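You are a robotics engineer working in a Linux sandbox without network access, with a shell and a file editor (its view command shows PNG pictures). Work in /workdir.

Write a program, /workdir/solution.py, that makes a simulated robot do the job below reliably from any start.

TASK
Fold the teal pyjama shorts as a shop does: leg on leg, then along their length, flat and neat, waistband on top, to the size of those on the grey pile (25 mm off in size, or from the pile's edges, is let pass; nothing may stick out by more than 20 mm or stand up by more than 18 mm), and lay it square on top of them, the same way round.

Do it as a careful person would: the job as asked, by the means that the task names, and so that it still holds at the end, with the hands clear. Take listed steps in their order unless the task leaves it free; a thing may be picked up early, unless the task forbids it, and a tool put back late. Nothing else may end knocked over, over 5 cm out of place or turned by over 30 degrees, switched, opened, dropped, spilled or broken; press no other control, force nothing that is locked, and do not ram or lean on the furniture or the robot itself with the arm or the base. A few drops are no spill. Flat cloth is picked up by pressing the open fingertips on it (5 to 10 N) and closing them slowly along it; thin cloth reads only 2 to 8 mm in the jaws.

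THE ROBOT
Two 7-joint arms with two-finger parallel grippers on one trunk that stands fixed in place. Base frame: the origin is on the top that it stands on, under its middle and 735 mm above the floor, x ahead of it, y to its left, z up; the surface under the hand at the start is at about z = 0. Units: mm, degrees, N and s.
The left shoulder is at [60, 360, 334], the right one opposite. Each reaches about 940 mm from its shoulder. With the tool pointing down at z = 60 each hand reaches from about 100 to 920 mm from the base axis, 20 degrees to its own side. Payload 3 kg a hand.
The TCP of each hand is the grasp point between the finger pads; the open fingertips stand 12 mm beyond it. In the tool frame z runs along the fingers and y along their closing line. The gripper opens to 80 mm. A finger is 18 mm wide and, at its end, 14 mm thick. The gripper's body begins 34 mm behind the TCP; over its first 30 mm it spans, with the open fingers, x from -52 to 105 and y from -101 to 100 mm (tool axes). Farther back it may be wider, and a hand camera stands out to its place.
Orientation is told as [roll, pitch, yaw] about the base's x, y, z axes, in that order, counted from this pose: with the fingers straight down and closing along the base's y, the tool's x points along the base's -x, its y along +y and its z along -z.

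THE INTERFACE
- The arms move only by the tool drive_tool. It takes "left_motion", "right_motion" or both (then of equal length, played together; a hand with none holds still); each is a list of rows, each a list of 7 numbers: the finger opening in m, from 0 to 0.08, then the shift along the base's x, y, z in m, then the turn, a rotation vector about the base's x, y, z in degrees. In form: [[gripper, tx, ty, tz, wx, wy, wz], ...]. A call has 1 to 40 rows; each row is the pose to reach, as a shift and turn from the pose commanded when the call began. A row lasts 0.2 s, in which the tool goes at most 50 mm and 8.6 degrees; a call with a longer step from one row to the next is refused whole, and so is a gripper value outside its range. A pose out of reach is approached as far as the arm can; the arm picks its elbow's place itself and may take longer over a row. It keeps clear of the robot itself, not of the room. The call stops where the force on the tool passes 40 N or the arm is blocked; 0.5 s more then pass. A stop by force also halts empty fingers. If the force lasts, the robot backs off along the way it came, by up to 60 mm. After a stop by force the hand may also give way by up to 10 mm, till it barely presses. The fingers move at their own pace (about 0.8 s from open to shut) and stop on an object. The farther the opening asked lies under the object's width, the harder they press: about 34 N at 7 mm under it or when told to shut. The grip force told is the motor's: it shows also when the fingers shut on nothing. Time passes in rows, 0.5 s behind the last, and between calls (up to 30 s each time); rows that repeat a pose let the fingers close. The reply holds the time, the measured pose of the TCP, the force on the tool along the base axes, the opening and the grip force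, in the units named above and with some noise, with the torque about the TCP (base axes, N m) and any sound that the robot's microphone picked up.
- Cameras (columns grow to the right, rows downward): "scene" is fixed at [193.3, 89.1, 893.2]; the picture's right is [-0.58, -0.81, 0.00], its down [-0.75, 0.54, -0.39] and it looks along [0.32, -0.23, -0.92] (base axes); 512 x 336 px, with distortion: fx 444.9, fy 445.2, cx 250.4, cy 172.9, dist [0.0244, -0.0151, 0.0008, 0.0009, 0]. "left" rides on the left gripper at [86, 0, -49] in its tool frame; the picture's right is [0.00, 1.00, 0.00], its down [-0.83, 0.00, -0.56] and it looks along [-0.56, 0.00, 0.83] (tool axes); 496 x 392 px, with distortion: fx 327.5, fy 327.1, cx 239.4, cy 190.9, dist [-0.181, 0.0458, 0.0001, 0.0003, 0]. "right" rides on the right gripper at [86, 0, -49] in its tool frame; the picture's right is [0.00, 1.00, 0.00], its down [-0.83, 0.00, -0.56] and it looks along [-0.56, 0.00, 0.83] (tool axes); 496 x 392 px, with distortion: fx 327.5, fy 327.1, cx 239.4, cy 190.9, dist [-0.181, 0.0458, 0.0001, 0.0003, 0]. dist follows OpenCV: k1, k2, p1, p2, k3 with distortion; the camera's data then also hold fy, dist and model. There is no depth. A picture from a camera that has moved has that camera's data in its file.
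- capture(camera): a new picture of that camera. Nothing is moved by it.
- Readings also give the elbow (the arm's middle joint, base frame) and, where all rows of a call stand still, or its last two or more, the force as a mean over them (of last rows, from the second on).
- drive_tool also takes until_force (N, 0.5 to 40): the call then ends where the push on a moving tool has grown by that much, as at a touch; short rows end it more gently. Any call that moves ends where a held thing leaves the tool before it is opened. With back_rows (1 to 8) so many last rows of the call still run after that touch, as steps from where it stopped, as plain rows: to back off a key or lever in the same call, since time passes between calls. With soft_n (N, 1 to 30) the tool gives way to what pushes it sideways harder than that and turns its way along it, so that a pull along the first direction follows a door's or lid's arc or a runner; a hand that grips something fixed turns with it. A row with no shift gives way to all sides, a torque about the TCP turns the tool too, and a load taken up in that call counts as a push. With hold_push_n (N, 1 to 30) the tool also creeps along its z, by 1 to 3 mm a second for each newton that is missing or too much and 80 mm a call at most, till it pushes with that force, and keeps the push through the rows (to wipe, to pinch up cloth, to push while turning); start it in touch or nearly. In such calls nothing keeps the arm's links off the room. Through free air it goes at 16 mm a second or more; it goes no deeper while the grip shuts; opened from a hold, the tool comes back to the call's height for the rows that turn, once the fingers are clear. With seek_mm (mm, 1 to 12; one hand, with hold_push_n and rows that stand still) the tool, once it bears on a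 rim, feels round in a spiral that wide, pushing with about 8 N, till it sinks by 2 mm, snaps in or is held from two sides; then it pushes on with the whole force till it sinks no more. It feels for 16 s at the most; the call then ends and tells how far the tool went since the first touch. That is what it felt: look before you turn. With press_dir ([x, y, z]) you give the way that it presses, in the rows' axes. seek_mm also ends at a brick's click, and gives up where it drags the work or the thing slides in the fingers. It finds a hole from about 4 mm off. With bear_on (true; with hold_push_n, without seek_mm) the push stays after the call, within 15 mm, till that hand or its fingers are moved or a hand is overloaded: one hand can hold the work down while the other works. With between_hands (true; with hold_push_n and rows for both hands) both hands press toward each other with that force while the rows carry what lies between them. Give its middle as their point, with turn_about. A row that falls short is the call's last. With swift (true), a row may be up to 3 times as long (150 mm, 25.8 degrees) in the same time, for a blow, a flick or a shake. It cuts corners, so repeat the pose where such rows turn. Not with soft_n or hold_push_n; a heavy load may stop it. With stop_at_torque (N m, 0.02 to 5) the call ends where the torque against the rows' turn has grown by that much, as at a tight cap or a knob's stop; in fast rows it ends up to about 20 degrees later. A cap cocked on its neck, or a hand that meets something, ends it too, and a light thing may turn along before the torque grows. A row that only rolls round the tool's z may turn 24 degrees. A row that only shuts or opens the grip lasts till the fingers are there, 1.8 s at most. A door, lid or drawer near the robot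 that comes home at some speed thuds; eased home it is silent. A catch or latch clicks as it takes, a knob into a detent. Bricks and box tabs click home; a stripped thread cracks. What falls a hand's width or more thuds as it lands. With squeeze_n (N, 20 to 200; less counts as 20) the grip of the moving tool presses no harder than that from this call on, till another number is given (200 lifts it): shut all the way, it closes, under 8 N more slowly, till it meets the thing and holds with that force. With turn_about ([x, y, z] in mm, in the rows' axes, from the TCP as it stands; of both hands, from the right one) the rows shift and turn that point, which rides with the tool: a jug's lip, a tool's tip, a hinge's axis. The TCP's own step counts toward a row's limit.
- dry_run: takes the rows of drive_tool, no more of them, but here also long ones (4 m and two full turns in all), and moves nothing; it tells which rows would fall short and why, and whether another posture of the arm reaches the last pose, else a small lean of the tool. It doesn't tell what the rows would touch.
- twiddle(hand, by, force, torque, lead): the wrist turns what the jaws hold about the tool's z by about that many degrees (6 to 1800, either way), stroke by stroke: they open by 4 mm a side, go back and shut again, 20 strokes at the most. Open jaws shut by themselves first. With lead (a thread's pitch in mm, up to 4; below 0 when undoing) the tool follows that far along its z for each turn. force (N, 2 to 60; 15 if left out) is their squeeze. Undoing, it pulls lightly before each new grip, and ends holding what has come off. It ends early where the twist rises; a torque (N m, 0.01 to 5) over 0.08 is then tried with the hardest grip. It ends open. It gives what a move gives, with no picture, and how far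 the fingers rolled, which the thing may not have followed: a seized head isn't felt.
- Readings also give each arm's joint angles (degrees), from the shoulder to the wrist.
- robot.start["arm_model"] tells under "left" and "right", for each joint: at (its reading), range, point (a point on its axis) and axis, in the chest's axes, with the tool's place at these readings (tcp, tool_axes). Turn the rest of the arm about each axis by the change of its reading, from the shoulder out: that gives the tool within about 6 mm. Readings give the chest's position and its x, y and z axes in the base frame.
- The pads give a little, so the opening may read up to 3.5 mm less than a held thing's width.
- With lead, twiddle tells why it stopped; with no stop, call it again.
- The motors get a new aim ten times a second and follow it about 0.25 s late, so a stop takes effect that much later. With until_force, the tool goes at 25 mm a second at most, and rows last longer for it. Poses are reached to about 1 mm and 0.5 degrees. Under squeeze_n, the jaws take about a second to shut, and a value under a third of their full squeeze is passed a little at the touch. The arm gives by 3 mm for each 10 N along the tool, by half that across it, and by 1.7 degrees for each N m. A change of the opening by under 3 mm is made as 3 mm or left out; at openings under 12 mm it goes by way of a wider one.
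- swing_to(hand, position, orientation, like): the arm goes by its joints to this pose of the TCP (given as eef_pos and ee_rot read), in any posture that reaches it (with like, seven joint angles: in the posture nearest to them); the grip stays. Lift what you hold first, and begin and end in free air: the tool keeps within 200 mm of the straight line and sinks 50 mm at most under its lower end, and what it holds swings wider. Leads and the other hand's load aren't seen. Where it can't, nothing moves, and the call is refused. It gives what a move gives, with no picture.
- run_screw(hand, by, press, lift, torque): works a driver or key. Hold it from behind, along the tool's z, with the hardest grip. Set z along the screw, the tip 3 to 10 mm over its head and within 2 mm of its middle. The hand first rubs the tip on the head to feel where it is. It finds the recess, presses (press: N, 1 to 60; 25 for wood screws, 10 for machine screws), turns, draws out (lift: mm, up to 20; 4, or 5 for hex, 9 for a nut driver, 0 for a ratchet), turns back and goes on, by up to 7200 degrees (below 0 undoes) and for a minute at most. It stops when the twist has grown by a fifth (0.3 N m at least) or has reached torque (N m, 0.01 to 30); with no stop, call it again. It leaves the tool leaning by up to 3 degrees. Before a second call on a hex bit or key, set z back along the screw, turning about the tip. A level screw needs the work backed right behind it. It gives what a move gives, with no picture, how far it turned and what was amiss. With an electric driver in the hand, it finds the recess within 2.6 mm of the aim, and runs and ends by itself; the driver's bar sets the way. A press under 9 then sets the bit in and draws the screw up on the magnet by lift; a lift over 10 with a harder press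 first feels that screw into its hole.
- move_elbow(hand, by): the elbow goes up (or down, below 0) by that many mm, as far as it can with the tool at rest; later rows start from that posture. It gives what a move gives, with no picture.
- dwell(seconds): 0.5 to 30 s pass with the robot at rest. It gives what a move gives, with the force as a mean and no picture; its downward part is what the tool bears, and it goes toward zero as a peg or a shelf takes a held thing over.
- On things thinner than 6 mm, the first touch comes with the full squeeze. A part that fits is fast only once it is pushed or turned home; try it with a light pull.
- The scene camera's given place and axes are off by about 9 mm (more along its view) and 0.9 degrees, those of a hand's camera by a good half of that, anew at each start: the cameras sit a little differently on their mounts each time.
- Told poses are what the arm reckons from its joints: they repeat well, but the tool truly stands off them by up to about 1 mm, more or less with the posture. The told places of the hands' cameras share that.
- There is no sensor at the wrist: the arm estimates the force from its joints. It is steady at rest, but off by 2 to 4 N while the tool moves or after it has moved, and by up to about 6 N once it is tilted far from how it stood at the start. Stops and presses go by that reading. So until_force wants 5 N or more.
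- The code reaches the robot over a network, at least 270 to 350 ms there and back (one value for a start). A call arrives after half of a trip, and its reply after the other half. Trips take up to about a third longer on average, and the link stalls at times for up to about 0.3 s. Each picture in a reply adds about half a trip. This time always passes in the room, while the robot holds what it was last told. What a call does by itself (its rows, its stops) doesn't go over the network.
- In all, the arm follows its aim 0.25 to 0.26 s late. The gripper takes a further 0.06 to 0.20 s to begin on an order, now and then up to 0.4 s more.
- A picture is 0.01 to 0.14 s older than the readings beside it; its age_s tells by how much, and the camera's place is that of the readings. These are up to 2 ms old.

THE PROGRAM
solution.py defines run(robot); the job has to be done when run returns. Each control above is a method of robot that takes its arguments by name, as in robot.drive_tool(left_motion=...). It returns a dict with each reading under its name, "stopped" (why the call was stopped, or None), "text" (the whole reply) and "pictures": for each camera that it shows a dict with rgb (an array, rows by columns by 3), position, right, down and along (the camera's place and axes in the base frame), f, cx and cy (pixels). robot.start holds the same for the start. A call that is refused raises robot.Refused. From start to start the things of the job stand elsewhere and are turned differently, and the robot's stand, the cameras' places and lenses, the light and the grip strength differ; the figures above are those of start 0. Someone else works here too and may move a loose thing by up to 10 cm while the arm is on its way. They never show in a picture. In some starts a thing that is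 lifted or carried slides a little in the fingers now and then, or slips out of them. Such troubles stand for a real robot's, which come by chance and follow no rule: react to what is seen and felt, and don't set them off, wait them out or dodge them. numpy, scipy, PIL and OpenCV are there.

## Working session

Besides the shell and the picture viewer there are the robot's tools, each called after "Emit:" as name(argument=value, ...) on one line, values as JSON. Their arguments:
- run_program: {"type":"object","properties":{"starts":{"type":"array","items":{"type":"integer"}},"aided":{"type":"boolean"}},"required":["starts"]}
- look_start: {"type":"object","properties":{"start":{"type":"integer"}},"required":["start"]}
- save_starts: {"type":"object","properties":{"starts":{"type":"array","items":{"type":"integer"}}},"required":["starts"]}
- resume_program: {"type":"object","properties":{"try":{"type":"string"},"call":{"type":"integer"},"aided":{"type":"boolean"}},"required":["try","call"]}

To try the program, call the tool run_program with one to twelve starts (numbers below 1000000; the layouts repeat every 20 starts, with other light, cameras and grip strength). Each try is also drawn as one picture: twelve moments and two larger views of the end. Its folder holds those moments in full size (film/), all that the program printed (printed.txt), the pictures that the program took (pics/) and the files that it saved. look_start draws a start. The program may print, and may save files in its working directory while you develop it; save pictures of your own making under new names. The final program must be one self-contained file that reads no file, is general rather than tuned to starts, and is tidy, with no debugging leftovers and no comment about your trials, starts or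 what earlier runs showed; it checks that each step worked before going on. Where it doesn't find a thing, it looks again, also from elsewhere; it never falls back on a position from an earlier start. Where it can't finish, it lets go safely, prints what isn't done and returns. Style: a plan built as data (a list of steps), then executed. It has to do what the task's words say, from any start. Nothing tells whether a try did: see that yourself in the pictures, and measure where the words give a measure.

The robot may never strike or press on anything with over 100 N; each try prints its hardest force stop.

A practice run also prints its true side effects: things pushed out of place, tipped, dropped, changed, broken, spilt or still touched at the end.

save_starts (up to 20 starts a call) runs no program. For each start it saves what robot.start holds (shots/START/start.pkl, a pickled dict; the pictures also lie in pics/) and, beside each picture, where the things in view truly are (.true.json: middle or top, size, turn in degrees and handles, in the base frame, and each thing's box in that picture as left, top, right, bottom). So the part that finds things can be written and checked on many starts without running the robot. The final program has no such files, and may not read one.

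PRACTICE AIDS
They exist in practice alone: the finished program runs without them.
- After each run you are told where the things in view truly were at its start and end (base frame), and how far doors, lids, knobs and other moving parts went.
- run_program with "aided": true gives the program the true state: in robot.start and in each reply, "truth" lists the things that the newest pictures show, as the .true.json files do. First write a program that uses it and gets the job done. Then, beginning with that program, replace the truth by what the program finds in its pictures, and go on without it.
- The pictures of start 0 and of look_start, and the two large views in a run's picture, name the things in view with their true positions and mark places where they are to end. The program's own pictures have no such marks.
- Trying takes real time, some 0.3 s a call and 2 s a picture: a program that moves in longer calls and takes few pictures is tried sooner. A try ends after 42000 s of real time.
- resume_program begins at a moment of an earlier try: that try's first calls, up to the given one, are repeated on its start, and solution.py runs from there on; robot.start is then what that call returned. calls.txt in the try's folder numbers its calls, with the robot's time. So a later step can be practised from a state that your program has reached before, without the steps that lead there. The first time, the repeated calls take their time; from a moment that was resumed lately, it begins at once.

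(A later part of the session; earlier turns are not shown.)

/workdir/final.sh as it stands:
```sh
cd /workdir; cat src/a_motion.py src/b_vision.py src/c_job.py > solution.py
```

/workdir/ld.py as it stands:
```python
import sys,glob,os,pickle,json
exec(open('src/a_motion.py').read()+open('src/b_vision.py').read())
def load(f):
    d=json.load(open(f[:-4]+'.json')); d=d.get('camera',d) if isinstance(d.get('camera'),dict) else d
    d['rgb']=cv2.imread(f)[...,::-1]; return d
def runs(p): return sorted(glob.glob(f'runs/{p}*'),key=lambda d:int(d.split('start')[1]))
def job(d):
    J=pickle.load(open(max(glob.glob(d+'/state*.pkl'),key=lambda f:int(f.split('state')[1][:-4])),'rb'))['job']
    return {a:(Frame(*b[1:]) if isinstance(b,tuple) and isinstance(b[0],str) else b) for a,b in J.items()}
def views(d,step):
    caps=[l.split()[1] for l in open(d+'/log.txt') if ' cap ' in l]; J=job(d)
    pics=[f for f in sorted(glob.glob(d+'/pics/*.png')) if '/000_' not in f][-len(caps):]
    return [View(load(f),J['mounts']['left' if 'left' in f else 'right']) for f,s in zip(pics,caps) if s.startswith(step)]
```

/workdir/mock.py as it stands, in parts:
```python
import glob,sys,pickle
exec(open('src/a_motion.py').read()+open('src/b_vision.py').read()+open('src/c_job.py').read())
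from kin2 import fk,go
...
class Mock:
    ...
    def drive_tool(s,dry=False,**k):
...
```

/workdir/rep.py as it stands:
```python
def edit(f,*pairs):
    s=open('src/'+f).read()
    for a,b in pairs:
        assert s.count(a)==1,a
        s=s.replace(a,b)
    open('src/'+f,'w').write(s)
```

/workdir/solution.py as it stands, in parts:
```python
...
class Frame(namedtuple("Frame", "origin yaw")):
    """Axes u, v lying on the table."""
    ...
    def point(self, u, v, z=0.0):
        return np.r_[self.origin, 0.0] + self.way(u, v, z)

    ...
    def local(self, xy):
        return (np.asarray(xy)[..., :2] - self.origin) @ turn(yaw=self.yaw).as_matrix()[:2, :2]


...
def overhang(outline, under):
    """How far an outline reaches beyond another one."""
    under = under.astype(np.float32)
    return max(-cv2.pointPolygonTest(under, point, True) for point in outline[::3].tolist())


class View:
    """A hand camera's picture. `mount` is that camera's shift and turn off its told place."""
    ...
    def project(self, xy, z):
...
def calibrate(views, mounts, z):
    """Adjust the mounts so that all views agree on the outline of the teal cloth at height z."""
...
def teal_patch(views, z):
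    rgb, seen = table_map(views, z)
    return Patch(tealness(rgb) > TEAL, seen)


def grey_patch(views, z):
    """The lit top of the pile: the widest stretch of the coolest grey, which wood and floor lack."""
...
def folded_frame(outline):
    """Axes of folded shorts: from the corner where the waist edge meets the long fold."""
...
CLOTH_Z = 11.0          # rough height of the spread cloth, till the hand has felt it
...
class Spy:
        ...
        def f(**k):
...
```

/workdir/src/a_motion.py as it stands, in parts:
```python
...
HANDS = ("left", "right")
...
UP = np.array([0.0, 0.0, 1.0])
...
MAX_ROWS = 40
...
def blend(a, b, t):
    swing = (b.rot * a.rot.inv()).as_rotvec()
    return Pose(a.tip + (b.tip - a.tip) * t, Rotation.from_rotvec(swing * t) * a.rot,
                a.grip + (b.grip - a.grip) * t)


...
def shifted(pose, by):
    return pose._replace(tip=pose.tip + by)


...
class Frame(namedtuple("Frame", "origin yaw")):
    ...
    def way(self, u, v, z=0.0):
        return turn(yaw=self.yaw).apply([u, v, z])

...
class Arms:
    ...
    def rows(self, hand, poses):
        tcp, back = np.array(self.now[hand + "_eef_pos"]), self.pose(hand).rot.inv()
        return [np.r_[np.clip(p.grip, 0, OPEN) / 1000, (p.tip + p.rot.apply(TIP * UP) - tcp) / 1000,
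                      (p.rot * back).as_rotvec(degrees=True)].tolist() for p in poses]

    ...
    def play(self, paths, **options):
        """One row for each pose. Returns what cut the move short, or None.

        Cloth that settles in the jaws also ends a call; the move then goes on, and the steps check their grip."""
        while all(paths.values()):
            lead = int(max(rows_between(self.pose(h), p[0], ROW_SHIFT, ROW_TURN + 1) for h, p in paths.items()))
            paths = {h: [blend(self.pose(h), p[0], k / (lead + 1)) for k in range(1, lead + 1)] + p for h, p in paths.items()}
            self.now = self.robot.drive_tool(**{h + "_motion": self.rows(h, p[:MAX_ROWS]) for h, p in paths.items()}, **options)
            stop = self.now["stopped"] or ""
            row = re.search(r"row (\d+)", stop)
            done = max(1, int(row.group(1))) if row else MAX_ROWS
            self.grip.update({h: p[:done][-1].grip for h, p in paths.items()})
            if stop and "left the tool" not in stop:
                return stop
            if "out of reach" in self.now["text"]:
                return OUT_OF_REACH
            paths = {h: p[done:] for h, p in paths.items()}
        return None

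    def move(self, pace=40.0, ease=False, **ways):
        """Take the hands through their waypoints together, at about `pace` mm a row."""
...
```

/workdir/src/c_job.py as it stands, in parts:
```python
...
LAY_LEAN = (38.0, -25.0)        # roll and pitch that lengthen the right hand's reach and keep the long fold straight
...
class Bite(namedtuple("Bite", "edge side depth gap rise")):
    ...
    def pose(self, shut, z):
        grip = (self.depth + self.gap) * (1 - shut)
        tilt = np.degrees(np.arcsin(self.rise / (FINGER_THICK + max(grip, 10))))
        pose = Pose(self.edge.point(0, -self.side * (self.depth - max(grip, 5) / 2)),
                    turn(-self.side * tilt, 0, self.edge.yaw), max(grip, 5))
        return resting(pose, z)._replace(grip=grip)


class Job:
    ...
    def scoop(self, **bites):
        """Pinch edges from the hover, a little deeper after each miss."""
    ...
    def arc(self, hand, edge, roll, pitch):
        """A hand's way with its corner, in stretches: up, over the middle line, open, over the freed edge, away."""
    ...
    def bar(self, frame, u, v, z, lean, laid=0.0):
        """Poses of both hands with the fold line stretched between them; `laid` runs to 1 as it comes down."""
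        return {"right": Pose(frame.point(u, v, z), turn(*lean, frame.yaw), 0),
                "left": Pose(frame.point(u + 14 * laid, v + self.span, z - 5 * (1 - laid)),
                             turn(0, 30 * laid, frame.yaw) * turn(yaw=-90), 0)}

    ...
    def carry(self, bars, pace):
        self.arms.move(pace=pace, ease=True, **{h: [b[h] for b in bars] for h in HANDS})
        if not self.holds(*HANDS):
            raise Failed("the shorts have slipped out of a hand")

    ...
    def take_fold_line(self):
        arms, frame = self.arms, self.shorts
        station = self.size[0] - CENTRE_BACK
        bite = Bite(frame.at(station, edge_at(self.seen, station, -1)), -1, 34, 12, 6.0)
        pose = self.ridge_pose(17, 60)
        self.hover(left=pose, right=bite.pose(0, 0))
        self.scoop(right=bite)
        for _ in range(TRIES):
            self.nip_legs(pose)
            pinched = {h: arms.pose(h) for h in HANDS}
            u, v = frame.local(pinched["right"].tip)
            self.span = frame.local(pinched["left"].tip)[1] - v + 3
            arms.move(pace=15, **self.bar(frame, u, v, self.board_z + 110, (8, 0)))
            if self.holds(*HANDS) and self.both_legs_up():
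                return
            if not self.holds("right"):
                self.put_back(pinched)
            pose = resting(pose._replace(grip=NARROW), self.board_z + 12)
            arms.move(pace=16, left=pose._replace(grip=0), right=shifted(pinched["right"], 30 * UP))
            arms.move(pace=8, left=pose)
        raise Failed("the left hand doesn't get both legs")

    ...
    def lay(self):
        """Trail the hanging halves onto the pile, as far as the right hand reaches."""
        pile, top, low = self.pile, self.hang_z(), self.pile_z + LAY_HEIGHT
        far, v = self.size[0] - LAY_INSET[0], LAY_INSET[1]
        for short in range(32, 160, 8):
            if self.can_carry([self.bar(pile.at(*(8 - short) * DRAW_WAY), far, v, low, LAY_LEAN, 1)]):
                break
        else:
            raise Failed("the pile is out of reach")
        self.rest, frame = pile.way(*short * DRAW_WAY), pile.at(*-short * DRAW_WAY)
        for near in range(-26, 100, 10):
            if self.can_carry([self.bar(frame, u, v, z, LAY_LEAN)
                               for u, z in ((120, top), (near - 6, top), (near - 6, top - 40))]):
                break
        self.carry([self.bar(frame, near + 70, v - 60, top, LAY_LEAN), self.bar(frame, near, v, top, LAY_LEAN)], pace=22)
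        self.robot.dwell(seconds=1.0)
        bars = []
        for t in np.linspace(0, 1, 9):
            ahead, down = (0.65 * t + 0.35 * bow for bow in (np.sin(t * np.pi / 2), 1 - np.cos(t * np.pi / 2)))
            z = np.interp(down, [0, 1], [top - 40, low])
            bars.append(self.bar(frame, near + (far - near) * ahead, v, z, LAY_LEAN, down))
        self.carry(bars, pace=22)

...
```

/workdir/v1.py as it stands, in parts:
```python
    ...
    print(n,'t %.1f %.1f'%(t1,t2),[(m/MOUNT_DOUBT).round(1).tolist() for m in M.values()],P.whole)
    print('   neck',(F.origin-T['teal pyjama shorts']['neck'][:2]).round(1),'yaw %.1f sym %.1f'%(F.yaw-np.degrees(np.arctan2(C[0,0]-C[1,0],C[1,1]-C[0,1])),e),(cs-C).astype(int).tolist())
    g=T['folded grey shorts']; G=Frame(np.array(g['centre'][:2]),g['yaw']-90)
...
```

```bash
cd /workdir && cat runs/0[456]*/log.txt | grep -o "stopped[^|]*" | sed -E 's/[0-9]+/N/g' | sort | uniq -c | sort -rn | head -20
python3 - <<'E'
from rep import edit
edit('a_motion.py',
('''        Cloth that settles in the jaws also ends a call; the move then goes on, and the steps check their grip."""''',
'''        A call also ends where cloth settles in the jaws or under the resting hand, which then gives way.
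        The move goes on in these cases, and the steps check their grip."""'''),
('''            if stop and "left the tool" not in stop:
''','''            settled = "left the tool" in stop or any(f"({h} hand)" in stop for h in HANDS if h not in paths)
            if stop and not settled:
'''))
edit('c_job.py',
('''        self.scoop(right=bite)
''','''        self.scoop(right=bite)
        arms.move(right=shifted(arms.pose("right"), 3 * UP))
'''))
E
sh final.sh; python3 mock.py "[0,3]"; python3 -m pyflakes solution.py; awk 'length>120' solution.py
```

```text
    300 stopped in row N (left hand): the force on the tool changed by as much as was asked; the  
    280 stopped in row N (left hand): the force on the tool changed by as much as was asked; the c 
    242 stopped in row N (right hand): the force on the tool changed by as much as was asked; the  
     48 stopped in row N (right hand): the held thing left the tool; the commanded pose is now th 
     46 stopped in row N (left hand): the held thing left the tool; the commanded pose is now the 
     22 stopped in row N (right hand): the force on the tool passed its limit at N N (the reading 
     20 stopped in row N (left hand): the held thing left the tool; the commanded pose is now the  
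     17 stopped in row N (right hand): the force on the tool changed by as much as was asked; the 
      3 stopped in row N (left hand): the force on the tool passed its limit at N N (the readings 
      2 stopped in row N (right hand): the force on the tool passed its limit at N N (the readin 
      2 stopped in row N (left hand): the force on the tool passed its limit at N N (the reading 
find_shorts     | l err 0 ey 362 lim j4 45 j6 55 | r err 0 ey 384 lim j4 39 j6 49
find_pile       | l err 0 ey 379 lim j4 46 j6 59
feel_pile       | l err 0 ey 390 lim j4 24 j6 14
raise_ridge     | l err 0 ey 383 lim j4 16 j6 7 | r err 0 ey 377 lim j4 39 j6 30
fold_legs       | l err 83 ey 434 lim j4 0 j6 -17 | r err 0 ey 358 lim j2 26 j6 17
smooth_seam     | l err 0 ey 584 lim j4 7 j6 14 | r err 0 ey 341 lim j4 34 j6 6
check_half      | l err 0 ey 618 lim j2 2 j6 39 | r err 0 ey 380 lim j4 47 j6 36
find_pile       | l err 0 ey 631 lim j2 13 j6 89
take_fold_line  | l err 0 ey 656 lim j2 0 j6 13 | r err 0 ey 373 lim j4 33 j6 4
lift            | l err 0 ey 654 lim j2 1 j6 27 | r err 0 ey 353 lim j4 32 j6 24
lay             | l err 0 ey 687 lim j2 0 j6 52 | r err 0 ey 352 lim j2 18 j6 -1
draw_home       | l err 0 ey 656 lim j2 12 j6 75 | r err 0 ey 290 lim j2 19 j6 3
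check_laid      | l err 0 ey 620 lim j2 24 j6 100
pat_edges       | l err 0 ey 686 lim j2 0 j6 9
check_flat      | l err 0 ey 643 lim j2 10 j6 27 | r err 0 ey 290 lim j2 42 j6 15
check_square    | l err 0 ey 658 lim j2 14 j6 53
            paths = {h: [blend(self.pose(h), p[0], k / (lead + 1)) for k in range(1, lead + 1)] + p for h, p in paths.items()}
            self.now = self.robot.drive_tool(**{h + "_motion": self.rows(h, p[:MAX_ROWS]) for h, p in paths.items()}, **options)
            left, right = self.arc("left", bites["left"].edge, roll, 0), self.arc("right", bites["right"].edge, 10, pitch)
        self.carry([self.bar(frame, near + 70, v - 60, top, LAY_LEAN), self.bar(frame, near, v, top, LAY_LEAN)], pace=22)
python3.13: No module named pyflakes
```

```bash
cd /workdir && python3 - <<'E'
from rep import edit
edit('a_motion.py',
('''            paths = {h: [blend(self.pose(h), p[0], k / (lead + 1)) for k in range(1, lead + 1)] + p for h, p in paths.items()}
            self.now = self.robot.drive_tool(**{h + "_motion": self.rows(h, p[:MAX_ROWS]) for h, p in paths.items()}, **options)
''','''            paths = {h: [blend(self.pose(h), p[0], k / (lead + 1)) for k in range(1, lead + 1)] + p
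                     for h, p in paths.items()}
            motions = {h + "_motion": self.rows(h, p[:MAX_ROWS]) for h, p in paths.items()}
            self.now = self.robot.drive_tool(**motions, **options)
'''))
edit('c_job.py',
('''            left, right = self.arc("left", bites["left"].edge, roll, 0), self.arc("right", bites["right"].edge, 10, pitch)
''','''            left = self.arc("left", bites["left"].edge, roll, 0)
            right = self.arc("right", bites["right"].edge, 10, pitch)
'''),
('''        self.carry([self.bar(frame, near + 70, v - 60, top, LAY_LEAN), self.bar(frame, near, v, top, LAY_LEAN)], pace=22)
''','''        self.carry([self.bar(frame, *place, top, LAY_LEAN) for place in ((near + 70, v - 60), (near, v))], pace=22)
'''))
E
sh final.sh; python3 mock.py "[0]" | tail -3; awk 'length>120' solution.py; wc solution.py
```

```text
pat_edges       | l err 0 ey 388 lim j4 11 j6 9
check_flat      | l err 0 ey 474 lim j4 13 j6 27 | r err 0 ey 282 lim j2 43 j6 20
check_square    | l err 0 ey 467 lim j4 20 j6 53
  917  5261 44865 solution.py
```

Emit:
run_program(starts=[100,101,102,103,104,105,106,107,108,109,110,111])

```text
start 100: the program ran to its end; ended at 312 s after 183 calls; force stops 0; side effects: none; picture: runs/061_start100/film.png
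truly, at the start (base frame, mm): teal pyjama shorts middle [464.0, -69.0, 10.0], its own corners (two of the hem, then the upper outer ends) [[696.0, -391.0, 13.0], [708.0, 244.0, 13.0], [227.0, 135.0, 14.0], [219.0, -258.0, 18.0]], the middle of its top edge [222.0, -64.0, 9.0], 100% lying open; pressing board middle [462.0, -69.0, 4.0], turned 89.0 degrees; folded grey shorts middle [507.0, 490.0, 24.0], turned 97.0 degrees; folded grey shorts middle [514.0, 488.0, 8.0], turned 95.0 degrees
truly, at the end (base frame, mm): teal pyjama shorts middle [520.0, 475.0, 40.0], its own corners (two of the hem, then the upper outer ends) [[429.0, 632.0, 31.0], [420.0, 630.0, 49.0], [366.0, 517.0, 34.0], [369.0, 515.0, 47.0]], the middle of its top edge [390.0, 321.0, 41.0], 31% lying open; pressing board middle [462.0, -69.0, 4.0], turned 89.0 degrees; folded grey shorts middle [507.0, 490.0, 24.0], turned 97.0 degrees; folded grey shorts middle [514.0, 488.0, 8.0], turned 95.0 degrees
The highest place stands up by 9 mm.
Off the pile's near, right, far and left edge: 0, 7, -2, -4 mm. Off its length and width: -2, -11 mm. Sticking out: 15 mm.
The shorts lie folded on the pile.

start 101: the program ran to its end; ended at 323 s after 190 calls; force stops 0; side effects: none; picture: runs/061_start101/film.png
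truly, at the start (base frame, mm): teal pyjama shorts middle [448.0, -98.0, 10.0], its own corners (two of the hem, then the upper outer ends) [[686.0, -416.0, 13.0], [686.0, 219.0, 13.0], [207.0, 101.0, 14.0], [207.0, -293.0, 18.0]], the middle of its top edge [206.0, -98.0, 9.0], 100% lying open; pressing board middle [446.0, -98.0, 4.0], turned 90.0 degrees; folded grey shorts middle [482.0, 442.0, 24.0], turned 85.0 degrees; folded grey shorts middle [489.0, 436.0, 8.0], turned 82.0 degrees
truly, at the end (base frame, mm): teal pyjama shorts middle [498.0, 415.0, 40.0], its own corners (two of the hem, then the upper outer ends) [[453.0, 582.0, 35.0], [435.0, 587.0, 40.0], [351.0, 487.0, 34.0], [354.0, 489.0, 47.0]], the middle of its top edge [334.0, 294.0, 44.0], 32% lying open; pressing board middle [446.0, -98.0, 4.0], turned 90.0 degrees; folded grey shorts middle [482.0, 442.0, 24.0], turned 85.0 degrees; folded grey shorts middle [489.0, 436.0, 8.0], turned 82.0 degrees
The highest place stands up by 10 mm.
Off the pile's near, right, far and left edge: 2, -4, 11, -14 mm. Off its length and width: 9, -11 mm. Sticking out: 11 mm.
The shorts lie folded on the pile.

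start 102: the program ran to its end; ended at 337 s after 193 calls; force stops 0; side effects: none; picture: runs/061_start102/film.png
truly, at the start (base frame, mm): teal pyjama shorts middle [444.0, -61.0, 10.0], its own corners (two of the hem, then the upper outer ends) [[706.0, -359.0, 13.0], [656.0, 274.0, 13.0], [188.0, 118.0, 14.0], [219.0, -274.0, 18.0]], the middle of its top edge [203.0, -80.0, 9.0], 100% lying open; pressing board middle [442.0, -61.0, 4.0], turned 94.0 degrees; folded grey shorts middle [494.0, 517.0, 24.0], turned 98.0 degrees; folded grey shorts middle [501.0, 514.0, 8.0], turned 95.0 degrees
truly, at the end (base frame, mm): teal pyjama shorts middle [515.0, 495.0, 40.0], its own corners (two of the hem, then the upper outer ends) [[435.0, 651.0, 34.0], [414.0, 652.0, 40.0], [357.0, 526.0, 34.0], [359.0, 530.0, 44.0]], the middle of its top edge [389.0, 336.0, 44.0], 32% lying open; pressing board middle [442.0, -61.0, 4.0], turned 94.0 degrees; folded grey shorts middle [494.0, 517.0, 24.0], turned 98.0 degrees; folded grey shorts middle [501.0, 514.0, 8.0], turned 95.0 degrees
The highest place stands up by 10 mm.
Off the pile's near, right, far and left edge: 2, -5, 8, -10 mm. Off its length and width: 7, -5 mm. Sticking out: 11 mm.
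The shorts lie folded on the pile.

start 103: the program ran to its end; ended at 326 s after 189 calls; force stops 0; side effects: none; picture: runs/061_start103/film.png
truly, at the start (base frame, mm): teal pyjama shorts middle [416.0, -34.0, 10.0], its own corners (two of the hem, then the upper outer ends) [[656.0, -350.0, 13.0], [652.0, 284.0, 13.0], [173.0, 163.0, 14.0], [176.0, -231.0, 18.0]], the middle of its top edge [174.0, -36.0, 9.0], 100% lying open; pressing board middle [414.0, -34.0, 4.0], turned 90.0 degrees; folded grey shorts middle [467.0, 507.0, 24.0], turned 98.0 degrees; folded grey shorts middle [473.0, 504.0, 8.0], turned 96.0 degrees
truly, at the end (base frame, mm): teal pyjama shorts middle [483.0, 491.0, 40.0], its own corners (two of the hem, then the upper outer ends) [[406.0, 654.0, 39.0], [384.0, 642.0, 37.0], [328.0, 521.0, 33.0], [326.0, 534.0, 43.0]], the middle of its top edge [355.0, 338.0, 45.0], 32% lying open; pressing board middle [414.0, -34.0, 4.0], turned 90.0 degrees; folded grey shorts middle [467.0, 507.0, 24.0], turned 98.0 degrees; folded grey shorts middle [473.0, 504.0, 8.0], turned 96.0 degrees
The highest place stands up by 7 mm.
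Off the pile's near, right, far and left edge: 0, 7, 6, -0 mm. Off its length and width: 6, -7 mm. Sticking out: 11 mm.
The shorts lie folded on the pile.

start 104: the program ran to its end; ended at 324 s after 183 calls; force stops 0; side effects: none; picture: runs/061_start104/film.png
truly, at the start (base frame, mm): teal pyjama shorts middle [428.0, -50.0, 10.0], its own corners (two of the hem, then the upper outer ends) [[658.0, -372.0, 13.0], [673.0, 262.0, 13.0], [191.0, 154.0, 14.0], [182.0, -239.0, 18.0]], the middle of its top edge [186.0, -44.0, 9.0], 100% lying open; folded grey shorts middle [517.0, 492.0, 24.0], turned 89.0 degrees; folded grey shorts middle [526.0, 491.0, 8.0], turned 86.0 degrees; pressing board middle [426.0, -50.0, 4.0], turned 89.0 degrees
truly, at the end (base frame, mm): teal pyjama shorts middle [531.0, 476.0, 40.0], its own corners (two of the hem, then the upper outer ends) [[476.0, 627.0, 33.0], [461.0, 647.0, 42.0], [384.0, 537.0, 33.0], [386.0, 544.0, 43.0]], the middle of its top edge [375.0, 348.0, 45.0], 32% lying open; pressing board middle [426.0, -50.0, 4.0], turned 89.0 degrees; folded grey shorts middle [517.0, 492.0, 24.0], turned 89.0 degrees; folded grey shorts middle [526.0, 491.0, 8.0], turned 86.0 degrees
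The highest place stands up by 5 mm.
Off the pile's near, right, far and left edge: -1, 6, 5, -1 mm. Off its length and width: 5, -7 mm. Sticking out: 12 mm.
The shorts lie folded on the pile.

start 105: the program ran to its end; ended at 316 s after 185 calls; force stops 0; side effects: none; picture: runs/061_start105/film.png
truly, at the start (base frame, mm): teal pyjama shorts middle [468.0, -31.0, 10.0], its own corners (two of the hem, then the upper outer ends) [[708.0, -347.0, 13.0], [704.0, 287.0, 13.0], [226.0, 166.0, 14.0], [228.0, -227.0, 18.0]], the middle of its top edge [226.0, -32.0, 9.0], 100% lying open; pressing board middle [466.0, -31.0, 4.0], turned 90.0 degrees; folded grey shorts middle [514.0, 519.0, 24.0], turned 94.0 degrees; folded grey shorts middle [521.0, 519.0, 8.0], turned 92.0 degrees
truly, at the end (base frame, mm): teal pyjama shorts middle [534.0, 500.0, 41.0], its own corners (two of the hem, then the upper outer ends) [[468.0, 653.0, 37.0], [442.0, 658.0, 37.0], [376.0, 549.0, 34.0], [383.0, 548.0, 47.0]], the middle of its top edge [395.0, 353.0, 40.0], 32% lying open; pressing board middle [466.0, -31.0, 4.0], turned 90.0 degrees; folded grey shorts middle [514.0, 519.0, 24.0], turned 94.0 degrees; folded grey shorts middle [521.0, 519.0, 8.0], turned 92.0 degrees
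The highest place stands up by 11 mm.
Off the pile's near, right, far and left edge: 3, 3, 12, -13 mm. Off its length and width: 9, -16 mm. Sticking out: 12 mm.
The shorts lie folded on the pile.

start 106: the program ran to its end; ended at 336 s after 191 calls; force stops 0; side effects: none; picture: runs/061_start106/film.png
truly, at the start (base frame, mm): teal pyjama shorts middle [462.0, -20.0, 10.0], its own corners (two of the hem, then the upper outer ends) [[700.0, -337.0, 13.0], [700.0, 297.0, 13.0], [220.0, 178.0, 14.0], [221.0, -215.0, 18.0]], the middle of its top edge [220.0, -20.0, 9.0], 100% lying open; pressing board middle [460.0, -20.0, 4.0], turned 90.0 degrees; folded grey shorts middle [496.0, 523.0, 24.0], turned 89.0 degrees; folded grey shorts middle [504.0, 523.0, 8.0], turned 87.0 degrees
truly, at the end (base frame, mm): teal pyjama shorts middle [507.0, 506.0, 40.0], its own corners (two of the hem, then the upper outer ends) [[460.0, 677.0, 34.0], [440.0, 678.0, 31.0], [361.0, 568.0, 29.0], [362.0, 570.0, 43.0]], the middle of its top edge [355.0, 375.0, 40.0], 32% lying open; pressing board middle [460.0, -20.0, 4.0], turned 90.0 degrees; folded grey shorts middle [508.0, 525.0, 24.0], turned 85.0 degrees; folded grey shorts middle [506.0, 523.0, 8.0], turned 86.0 degrees
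The highest place stands up by 12 mm.
Off the pile's near, right, far and left edge: -1, 8, 9, -2 mm. Off its length and width: 10, -10 mm. Sticking out: 18 mm.
The shorts lie folded on the pile.

start 107: the program ran to its end; ended at 319 s after 188 calls; force stops 0; side effects: none; picture: runs/061_start107/film.png
truly, at the start (base frame, mm): teal pyjama shorts middle [422.0, -32.0, 10.0], its own corners (two of the hem, then the upper outer ends) [[659.0, -350.0, 13.0], [662.0, 285.0, 13.0], [182.0, 168.0, 14.0], [181.0, -226.0, 18.0]], the middle of its top edge [181.0, -31.0, 9.0], 100% lying open; pressing board middle [421.0, -32.0, 4.0], turned 90.0 degrees; folded grey shorts middle [493.0, 493.0, 24.0], turned 91.0 degrees; folded grey shorts middle [501.0, 496.0, 8.0], turned 89.0 degrees
truly, at the end (base frame, mm): teal pyjama shorts middle [510.0, 474.0, 41.0], its own corners (two of the hem, then the upper outer ends) [[435.0, 624.0, 33.0], [429.0, 648.0, 34.0], [357.0, 530.0, 34.0], [360.0, 523.0, 48.0]], the middle of its top edge [366.0, 332.0, 37.0], 31% lying open; pressing board middle [421.0, -32.0, 4.0], turned 90.0 degrees; folded grey shorts middle [493.0, 493.0, 24.0], turned 91.0 degrees; folded grey shorts middle [501.0, 496.0, 8.0], turned 89.0 degrees
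The highest place stands up by 11 mm.
Off the pile's near, right, far and left edge: 0, 0, 8, 1 mm. Off its length and width: 8, 1 mm. Sticking out: 13 mm.
The shorts lie folded on the pile.

start 108: the program ran to its end; ended at 309 s after 187 calls; force stops 0; side effects: none; picture: runs/061_start108/film.png
truly, at the start (base frame, mm): teal pyjama shorts middle [431.0, -106.0, 10.0], its own corners (two of the hem, then the upper outer ends) [[663.0, -428.0, 13.0], [676.0, 206.0, 13.0], [194.0, 97.0, 14.0], [187.0, -296.0, 18.0]], the middle of its top edge [190.0, -102.0, 9.0], 100% lying open; pressing board middle [430.0, -106.0, 4.0], turned 89.0 degrees; folded grey shorts middle [518.0, 451.0, 24.0], turned 89.0 degrees; folded grey shorts middle [526.0, 450.0, 8.0], turned 86.0 degrees
truly, at the end (base frame, mm): teal pyjama shorts middle [533.0, 432.0, 40.0], its own corners (two of the hem, then the upper outer ends) [[485.0, 587.0, 33.0], [459.0, 600.0, 45.0], [385.0, 489.0, 34.0], [386.0, 498.0, 44.0]], the middle of its top edge [382.0, 301.0, 45.0], 32% lying open; pressing board middle [430.0, -106.0, 4.0], turned 89.0 degrees; folded grey shorts middle [518.0, 451.0, 24.0], turned 89.0 degrees; folded grey shorts middle [526.0, 450.0, 8.0], turned 86.0 degrees
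The highest place stands up by 7 mm.
Off the pile's near, right, far and left edge: 2, 5, 9, -5 mm. Off its length and width: 7, -10 mm. Sticking out: 12 mm.
The shorts lie folded on the pile.

start 109: the program ran to its end; ended at 309 s after 185 calls; force stops 0; side effects: none; picture: runs/061_start109/film.png
truly, at the start (base frame, mm): teal pyjama shorts middle [437.0, -50.0, 10.0], its own corners (two of the hem, then the upper outer ends) [[679.0, -364.0, 13.0], [671.0, 270.0, 13.0], [193.0, 146.0, 14.0], [199.0, -248.0, 18.0]], the middle of its top edge [195.0, -53.0, 9.0], 100% lying open; pressing board middle [435.0, -50.0, 4.0], turned 91.0 degrees; folded grey shorts middle [502.0, 503.0, 24.0], turned 98.0 degrees; folded grey shorts middle [508.0, 500.0, 8.0], turned 96.0 degrees
truly, at the end (base frame, mm): teal pyjama shorts middle [520.0, 483.0, 40.0], its own corners (two of the hem, then the upper outer ends) [[423.0, 624.0, 33.0], [415.0, 635.0, 45.0], [363.0, 523.0, 34.0], [367.0, 513.0, 49.0]], the middle of its top edge [392.0, 328.0, 37.0], 31% lying open; pressing board middle [435.0, -50.0, 4.0], turned 91.0 degrees; folded grey shorts middle [502.0, 503.0, 24.0], turned 98.0 degrees; folded grey shorts middle [508.0, 500.0, 8.0], turned 96.0 degrees
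The highest place stands up by 11 mm.
Off the pile's near, right, far and left edge: 2, 3, 9, -10 mm. Off its length and width: 7, -13 mm. Sticking out: 12 mm.
The shorts lie folded on the pile.

start 110: the program ran to its end; ended at 314 s after 186 calls; force stops 0; side effects: none; picture: runs/061_start110/film.png
truly, at the start (base frame, mm): teal pyjama shorts middle [469.0, -49.0, 10.0], its own corners (two of the hem, then the upper outer ends) [[707.0, -367.0, 13.0], [708.0, 268.0, 13.0], [228.0, 150.0, 14.0], [228.0, -243.0, 18.0]], the middle of its top edge [227.0, -48.0, 9.0], 100% lying open; folded grey shorts middle [504.0, 504.0, 24.0], turned 101.0 degrees; folded grey shorts middle [510.0, 500.0, 8.0], turned 98.0 degrees; pressing board middle [467.0, -49.0, 4.0], turned 90.0 degrees
truly, at the end (base frame, mm): teal pyjama shorts middle [519.0, 488.0, 40.0], its own corners (two of the hem, then the upper outer ends) [[435.0, 636.0, 34.0], [415.0, 649.0, 40.0], [359.0, 505.0, 33.0], [364.0, 526.0, 40.0]], the middle of its top edge [396.0, 332.0, 46.0], 33% lying open; pressing board middle [467.0, -49.0, 4.0], turned 90.0 degrees; folded grey shorts middle [504.0, 504.0, 24.0], turned 101.0 degrees; folded grey shorts middle [510.0, 500.0, 8.0], turned 98.0 degrees
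The highest place stands up by 13 mm.
Off the pile's near, right, far and left edge: -3, 4, 8, 3 mm. Off its length and width: 10, -1 mm. Sticking out: 14 mm.
The shorts lie folded on the pile.

start 111: the program ran to its end; ended at 321 s after 186 calls; force stops 0; side effects: none; picture: runs/061_start111/film.png
truly, at the start (base frame, mm): teal pyjama shorts middle [463.0, -47.0, 10.0], its own corners (two of the hem, then the upper outer ends) [[711.0, -357.0, 13.0], [691.0, 277.0, 13.0], [215.0, 144.0, 14.0], [228.0, -250.0, 18.0]], the middle of its top edge [221.0, -55.0, 9.0], 100% lying open; pressing board middle [461.0, -47.0, 4.0], turned 92.0 degrees
truly, at the end (base frame, mm): teal pyjama shorts middle [531.0, 491.0, 40.0], its own corners (two of the hem, then the upper outer ends) [[486.0, 669.0, 39.0], [464.0, 660.0, 35.0], [386.0, 550.0, 33.0], [388.0, 564.0, 41.0]], the middle of its top edge [374.0, 368.0, 45.0], 33% lying open; pressing board middle [461.0, -47.0, 4.0], turned 92.0 degrees; folded grey shorts middle [517.0, 510.0, 24.0], turned 87.0 degrees; folded grey shorts middle [525.0, 507.0, 8.0], turned 84.0 degrees
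The highest place stands up by 6 mm.
Off the pile's near, right, far and left edge: 2, 5, 7, 4 mm. Off its length and width: 5, -0 mm. Sticking out: 12 mm.
The shorts lie folded on the pile.
```

```bash
cd /workdir && cp solution.py src/solution_061.py; ls runs/061_start100 runs/061_start100/film runs/061_start100/pics; cat fin.py
```

```text
runs/061_start100:
calls.txt
film
film.png
pics
printed.txt
solution.py

runs/061_start100/film:
00_0s.png
01_18s.png
02_34s.png
03_55s.png
04_76s.png
05_102s.png
06_135s.png
07_160s.png
08_195s.png
09_230s.png
10_273s.png
11_312s.png

runs/061_start100/pics:
000_left.json
000_left.png
000_right.json
000_right.png
000_scene.json
000_scene.png
002_left.json
002_left.png
003_right.json
003_right.png
006_left.json
006_left.png
007_right.json
007_right.png
009_left.json
009_left.png
010_right.json
010_right.png
014_left.json
014_left.png
018_left.json
018_left.png
031_right.json
031_right.png
032_left.json
032_left.png
052_left.json
052_left.png
053_right.json
053_right.png
091_right.json
091_right.png
094_left.json
094_left.png
098_left.json
098_left.png
103_left.json
103_left.png
104_right.json
104_right.png
118_left.json
118_left.png
136_left.json
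136_left.png
210_right.json
210_right.png
212_right.json
212_right.png
216_left.json
216_left.png
# usage: fin.py batch[,batch] -> end views with the pile's outline
exec(open('ld.py').read())
sc=float(os.environ.get('Z',0.75)); ims=[]
for d in sum((runs(p) for p in sys.argv[1].split(',')),[]):
    J=job(d); n=d.split('start')[1]
    if J['folded'] is None or os.environ.get('S') and n not in os.environ['S'].split(','): continue
    F=J['pile']; o=J['shape'] if 'shape' in J else F.local(grey_patch(views(d,'find_pile')[-1:],J['pile_z']-2).outline)
    v=(views(d,'check_square') or views(d,'check_laid'))[-1]; u1,v1=312,348
    U,V=np.meshgrid(np.arange(u1,-28,-1/sc),np.arange(v1,-28,-1/sc),indexing='ij')
    m=cv2.remap(v.rgb[...,::-1].copy(),v.project(F.origin+U[...,None]*F.way(1,0)[:2]+V[...,None]*F.way(0,1)[:2],42).astype('f4'),None,cv2.INTER_CUBIC)
    m=np.clip((2*m-cv2.GaussianBlur(m,(0,0),1.5))*150/np.median(m[...,1]),0,255).astype('u1')
    cv2.polylines(m,[(([u1,v1]-o)[:,::-1]*sc).astype('i4')],True,(0,0,255),1)
    ims.append(cv2.putText(m,n,(4,16),0,.55,(255,0,0),2))
cols=min(len(ims),1500//ims[0].shape[1]); cols=-(-len(ims)//-(-len(ims)//cols))
while len(ims)%cols: ims.append(ims[0]*0)
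cv2.imwrite('pics/m.png',np.vstack([np.hstack(ims[i:i+cols]) for i in range(0,len(ims),cols)]))
```

View /workdir/runs/061_start106/film.png

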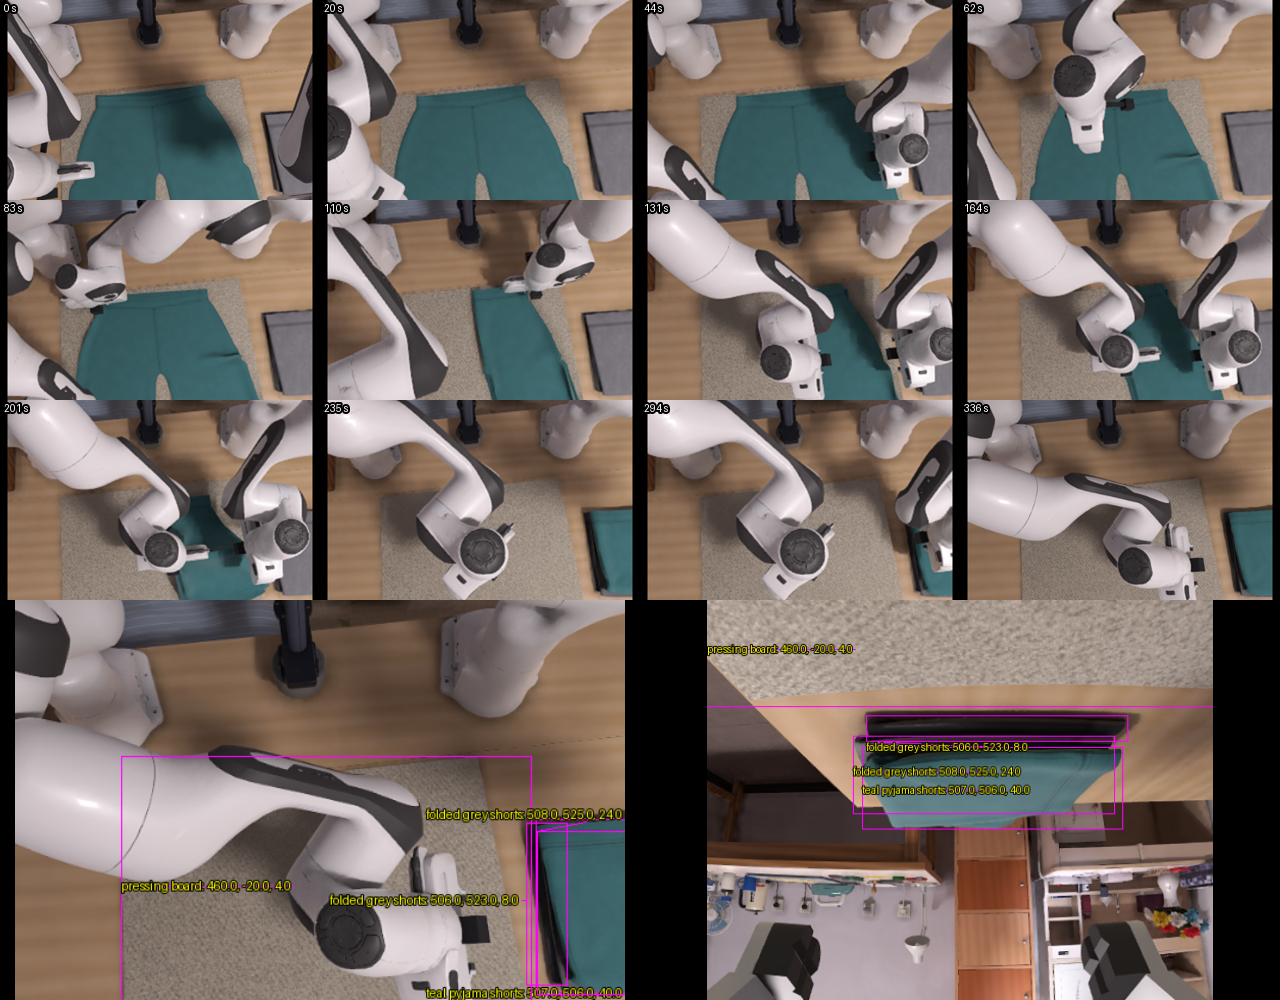

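```bash
cd /workdir && cat > fin2.py <<'E'
# usage: fin2.py batch "{start:((x0,y0,yaw0),(x1,y1,yaw1))}" -> end views of unaided runs with the pile's outline
import glob,sys,json,os
exec(open('solution.py').read())
from PIL import Image
def V(f):
    p=json.load(open(f[:-4]+'.json')); p['rgb']=np.array(Image.open(f).convert('RGB')); return p
moved=eval(sys.argv[2]) if len(sys.argv)>2 else {}
sc=float(os.environ.get('Z',0.9)); ims=[]; sides=[]
for d in sorted(glob.glob(f'runs/{sys.argv[1]}_start*')):
    n=int(d.split('start')[1])
    L=sorted(glob.glob(d+'/pics/*_left.png'))[1:]; R=sorted(glob.glob(d+'/pics/*_right.png'))[1:]
    M={h:np.zeros(6) for h in HANDS}
    calibrate([View(V(f),M['left']) for f in L[:3]]+[View(V(f),M['right']) for f in R[:3]],list(M.values()),CLOTH_Z)
    o=grey_patch([View(V(L[4]),M['left'])],28).outline
    if n in moved:
        a,b=moved[n]; A=Frame(np.array(a[:2],float),a[2]); B=Frame(np.array(b[:2],float),b[2]); o=np.array([B.point(*p)[:2] for p in A.local(o)])
    F=folded_frame(o); o=F.local(o); size=o.max(0)
    v=View(V(L[-1]),M['left']); t=F.local(teal_patch([v],40).outline)
    print(n,'size',size.round(),'edges',t.min(0).round(),(t.max(0)-size).round(),'dsize',(np.ptp(t,axis=0)-size).round(),'out %.0f'%overhang(t,o),'yaw %.1f'%(folded_frame(t+500).yaw))
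    u1,v1=312,348
    U,W=np.meshgrid(np.arange(u1,-28,-1/sc),np.arange(v1,-28,-1/sc),indexing='ij')
    m=cv2.remap(v.rgb[...,::-1].copy(),v.project(F.origin+U[...,None]*F.way(1,0)[:2]+W[...,None]*F.way(0,1)[:2],42).astype('f4'),None,cv2.INTER_CUBIC)
    m=np.clip((2*m-cv2.GaussianBlur(m,(0,0),1.5))*150/np.median(m[...,1]),0,255).astype('u1')
    cv2.polylines(m,[(([u1,v1]-o)[:,::-1]*sc).astype('i4')],True,(0,0,255),1)
    ims.append(cv2.putText(m,str(n),(4,16),0,.55,(255,0,0),2))
    s=cv2.imread(R[-2])[::-1,::-1][150:270].copy(); sides.append(cv2.putText(s,str(n),(4,16),0,.55,(255,0,0),2))
def sheet(ims,cols,f):
    while len(ims)%cols: ims.append(ims[0]*0)
    cv2.imwrite(f,np.vstack([np.hstack(ims[i:i+cols]) for i in range(0,len(ims),cols)]))
sheet(ims,4,'pics/m.png'); sheet(sides,3,'pics/m2.png')
E
python3 fin2.py 061 "{106:((496,523,89),(508,525,85))}"
```

```text
100 size [277. 312.] edges [0. 8.] [-1. -3.] dsize [ -2. -11.] out 16 yaw -0.3
101 size [277. 311.] edges [ 3. -2.] [ 12. -11.] dsize [  9. -10.] out 12 yaw -0.4
102 size [277. 313.] edges [ 3. -3.] [ 10. -10.] dsize [ 7. -7.] out 10 yaw 0.3
103 size [277. 312.] edges [0. 6.] [ 7. -0.] dsize [ 7. -7.] out 11 yaw -0.4
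104 size [276. 311.] edges [-0.  8.] [6. 0.] dsize [ 7. -8.] out 13 yaw -1.4
105 size [277. 314.] edges [2. 4.] [ 13. -12.] dsize [ 11. -16.] out 13 yaw -0.6
106 size [275. 313.] edges [-12.  -1.] [-7. -6.] dsize [ 5. -5.] out 32 yaw 2.9
107 size [276. 312.] edges [1. 3.] [8. 1.] dsize [ 7. -2.] out 12 yaw 0.4
108 size [277. 313.] edges [1. 7.] [ 8. -4.] dsize [  7. -11.] out 12 yaw -1.4
109 size [277. 312.] edges [2. 4.] [  9. -10.] dsize [  7. -14.] out 12 yaw -1.0
110 size [278. 312.] edges [-2.  5.] [8. 3.] dsize [10. -1.] out 14 yaw 1.2
111 size [277. 313.] edges [2. 7.] [9. 5.] dsize [ 7. -3.] out 13 yaw -1.1
```

View /workdir/pics/m.png

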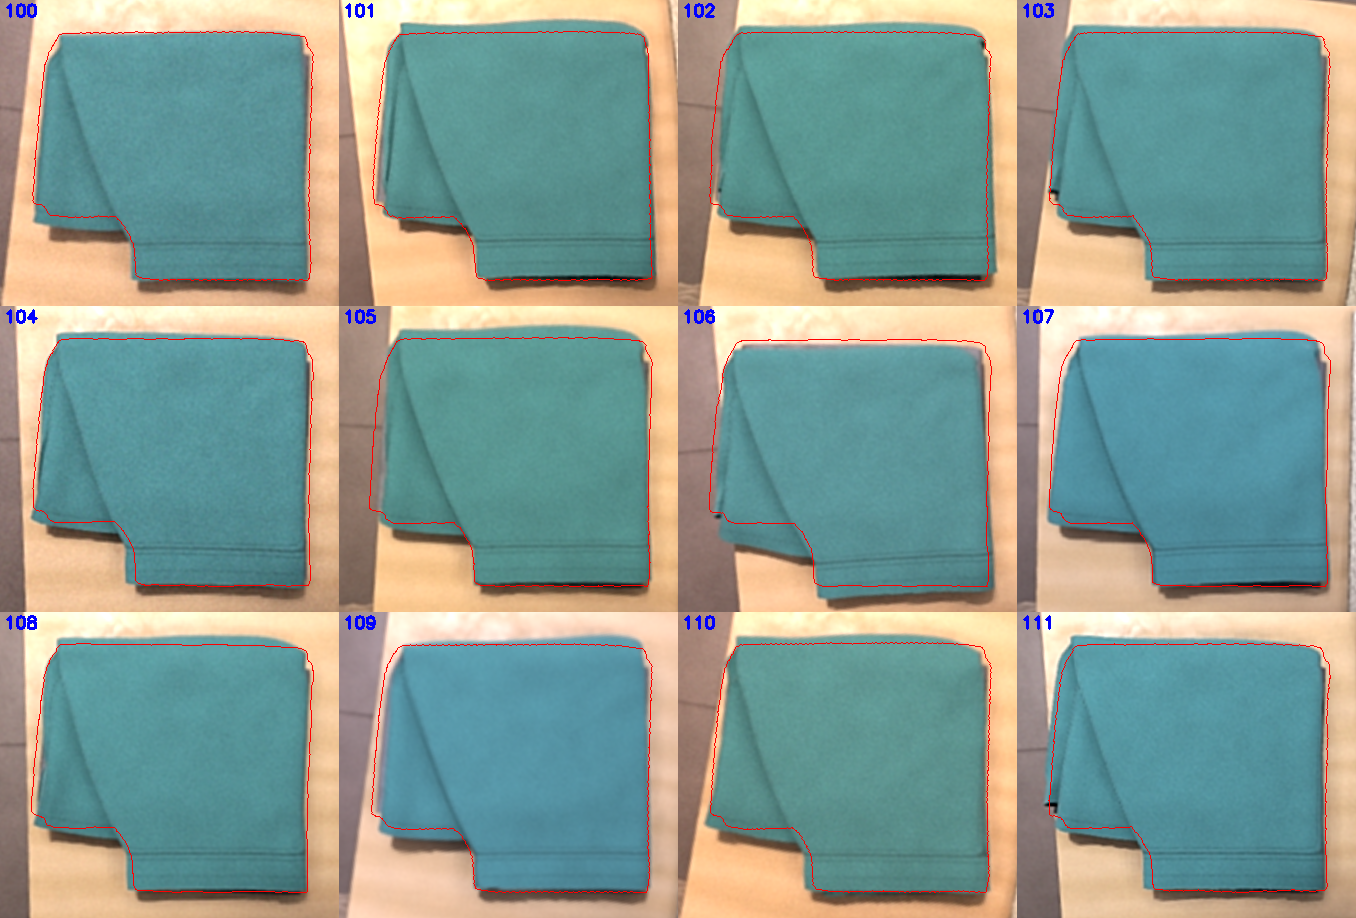

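View /workdir/pics/m2.png

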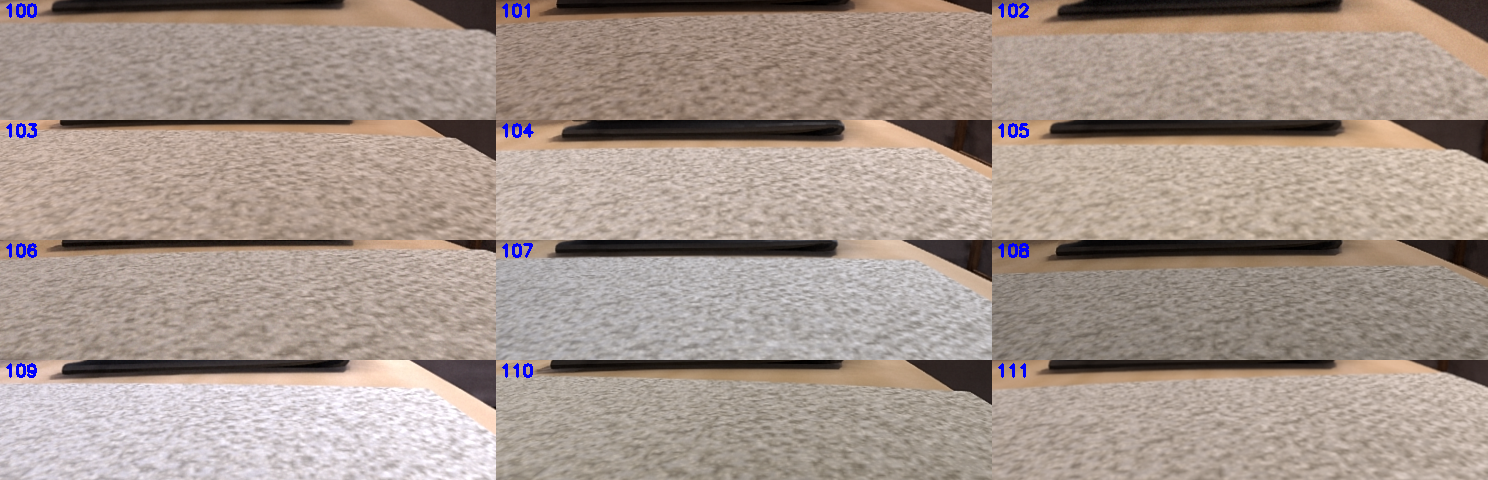

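```bash
cd /workdir && sed -i 's/\[150:270\]/[70:180]/' fin2.py && python3 fin2.py 061 "{106:((496,523,89),(508,525,85))}" >/dev/null; sed -n 78,150p runs/061_start106/calls.txt | tr '\n' ';' | sed 's/drive_tool/d/g;s/dry_run/dry/g'; ls runs/061_start106/pics | grep png | tr '\n' ' '; cat buildr.py; cat build.py
```

```text
78 144.3 s dry;79 147.0 s d;80 147.3 s capture;81 147.8 s dry;82 150.8 s d;83 151.1 s capture;84 152.0 s dry;85 155.2 s d;86 155.5 s capture;87 156.4 s dry;88 160.6 s d;89 160.9 s dry;90 163.6 s d;91 163.9 s capture;92 164.3 s capture;93 165.9 s d;94 168.2 s d;95 177.2 s d;96 178.3 s d;97 179.7 s d;98 182.2 s d;99 190.6 s d;100 197.1 s d;101 198.5 s d;102 200.7 s d;103 201.0 s capture;104 204.8 s d;105 205.2 s dry;106 205.5 s dry;107 211.4 s d;108 213.3 s dwell;109 219.6 s d;110 221.1 s d;111 222.8 s d;112 224.4 s d;113 225.9 s d;114 228.3 s d;115 230.8 s d;116 231.1 s dry;117 234.1 s d;118 234.5 s capture;119 235.1 s dry;120 239.0 s d;121 239.3 s dry;122 241.7 s d;123 242.0 s dry;124 244.4 s d;125 244.7 s dry;126 247.0 s d;127 247.3 s dry;128 249.5 s d;129 249.8 s dry;130 252.1 s d;131 252.4 s dry;132 254.7 s d;133 255.0 s dry;134 257.2 s d;135 257.6 s dry;136 260.6 s d;137 260.9 s dry;138 263.2 s d;139 263.5 s dry;140 265.8 s d;141 266.1 s dry;142 268.4 s d;143 268.8 s dry;144 271.0 s d;145 271.3 s dry;146 273.7 s d;147 274.1 s dry;148 276.3 s d;149 276.6 s dry;150 278.8 s d;000_left.png 000_right.png 000_scene.png 002_left.png 003_right.png 006_left.png 007_right.png 009_left.png 010_right.png 014_left.png 018_left.png 031_right.png 032_left.png 052_left.png 053_right.png 102_right.png 105_left.png 109_left.png 115_left.png 116_right.png 130_left.png 147_left.png 221_right.png 223_right.png 227_left.png import sys,pickle,base64,subprocess
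# usage: buildr.py VARY last k try,try -> resume build after step k
subprocess.run(['python3','build.py',sys.argv[1],sys.argv[2]]); S={}
for t in sys.argv[4].split(','):
    d='runs/'+t.replace('_','_start'); b=open(f'{d}/state{sys.argv[3]}.pkl','rb').read(); n=pickle.loads(b)['n']
    S[float([l.split()[1] for l in open(d+'/calls.txt') if l.split()[0]==str(n)][0])]=base64.b64encode(b); print(d[5:],n)
open('solution.py','a').write('''import base64
_run=run
def run(robot):
    global STATE
    S=%r
    STATE=pickle.loads(base64.b64decode(S[min(S,key=lambda t:abs(t-robot.start["clock"]))]))
    STATE["job"]={a:(Frame(*b[1:]) if isinstance(b,tuple) and isinstance(b[0],str) else b) for a,b in STATE["job"].items()}
    _run(robot)
'''%S)
import sys,pickle,base64
# usage: build.py "VARY dict" [last step] [state file]
s=''.join(open('src/'+f).read() for f in('a_motion.py','b_vision.py','c_job.py','x_exp.py','dev.py'))
from k3 import truth
L={n:truth(n)['teal pyjama shorts']['own_corners'][0] for n in range(20)}
s+='\nLAYOUTS=%r\nVARY=%s\nLAST=%s\nSTATE=None\n'%({n:[float(x) for x in v] for n,v in L.items()},sys.argv[1] if len(sys.argv)>1 else '{}',sys.argv[2] if len(sys.argv)>2 else 99)
if len(sys.argv)>3:
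    s+='import base64\nSTATE=pickle.loads(base64.b64decode(%r))\nSTATE["job"]={a:(Frame(*b[1:]) if isinstance(b,tuple) and isinstance(b[0],str) else b) for a,b in STATE["job"].items()}\n'%base64.b64encode(open(sys.argv[3],'rb').read())
open('solution.py','w').write(s)
```

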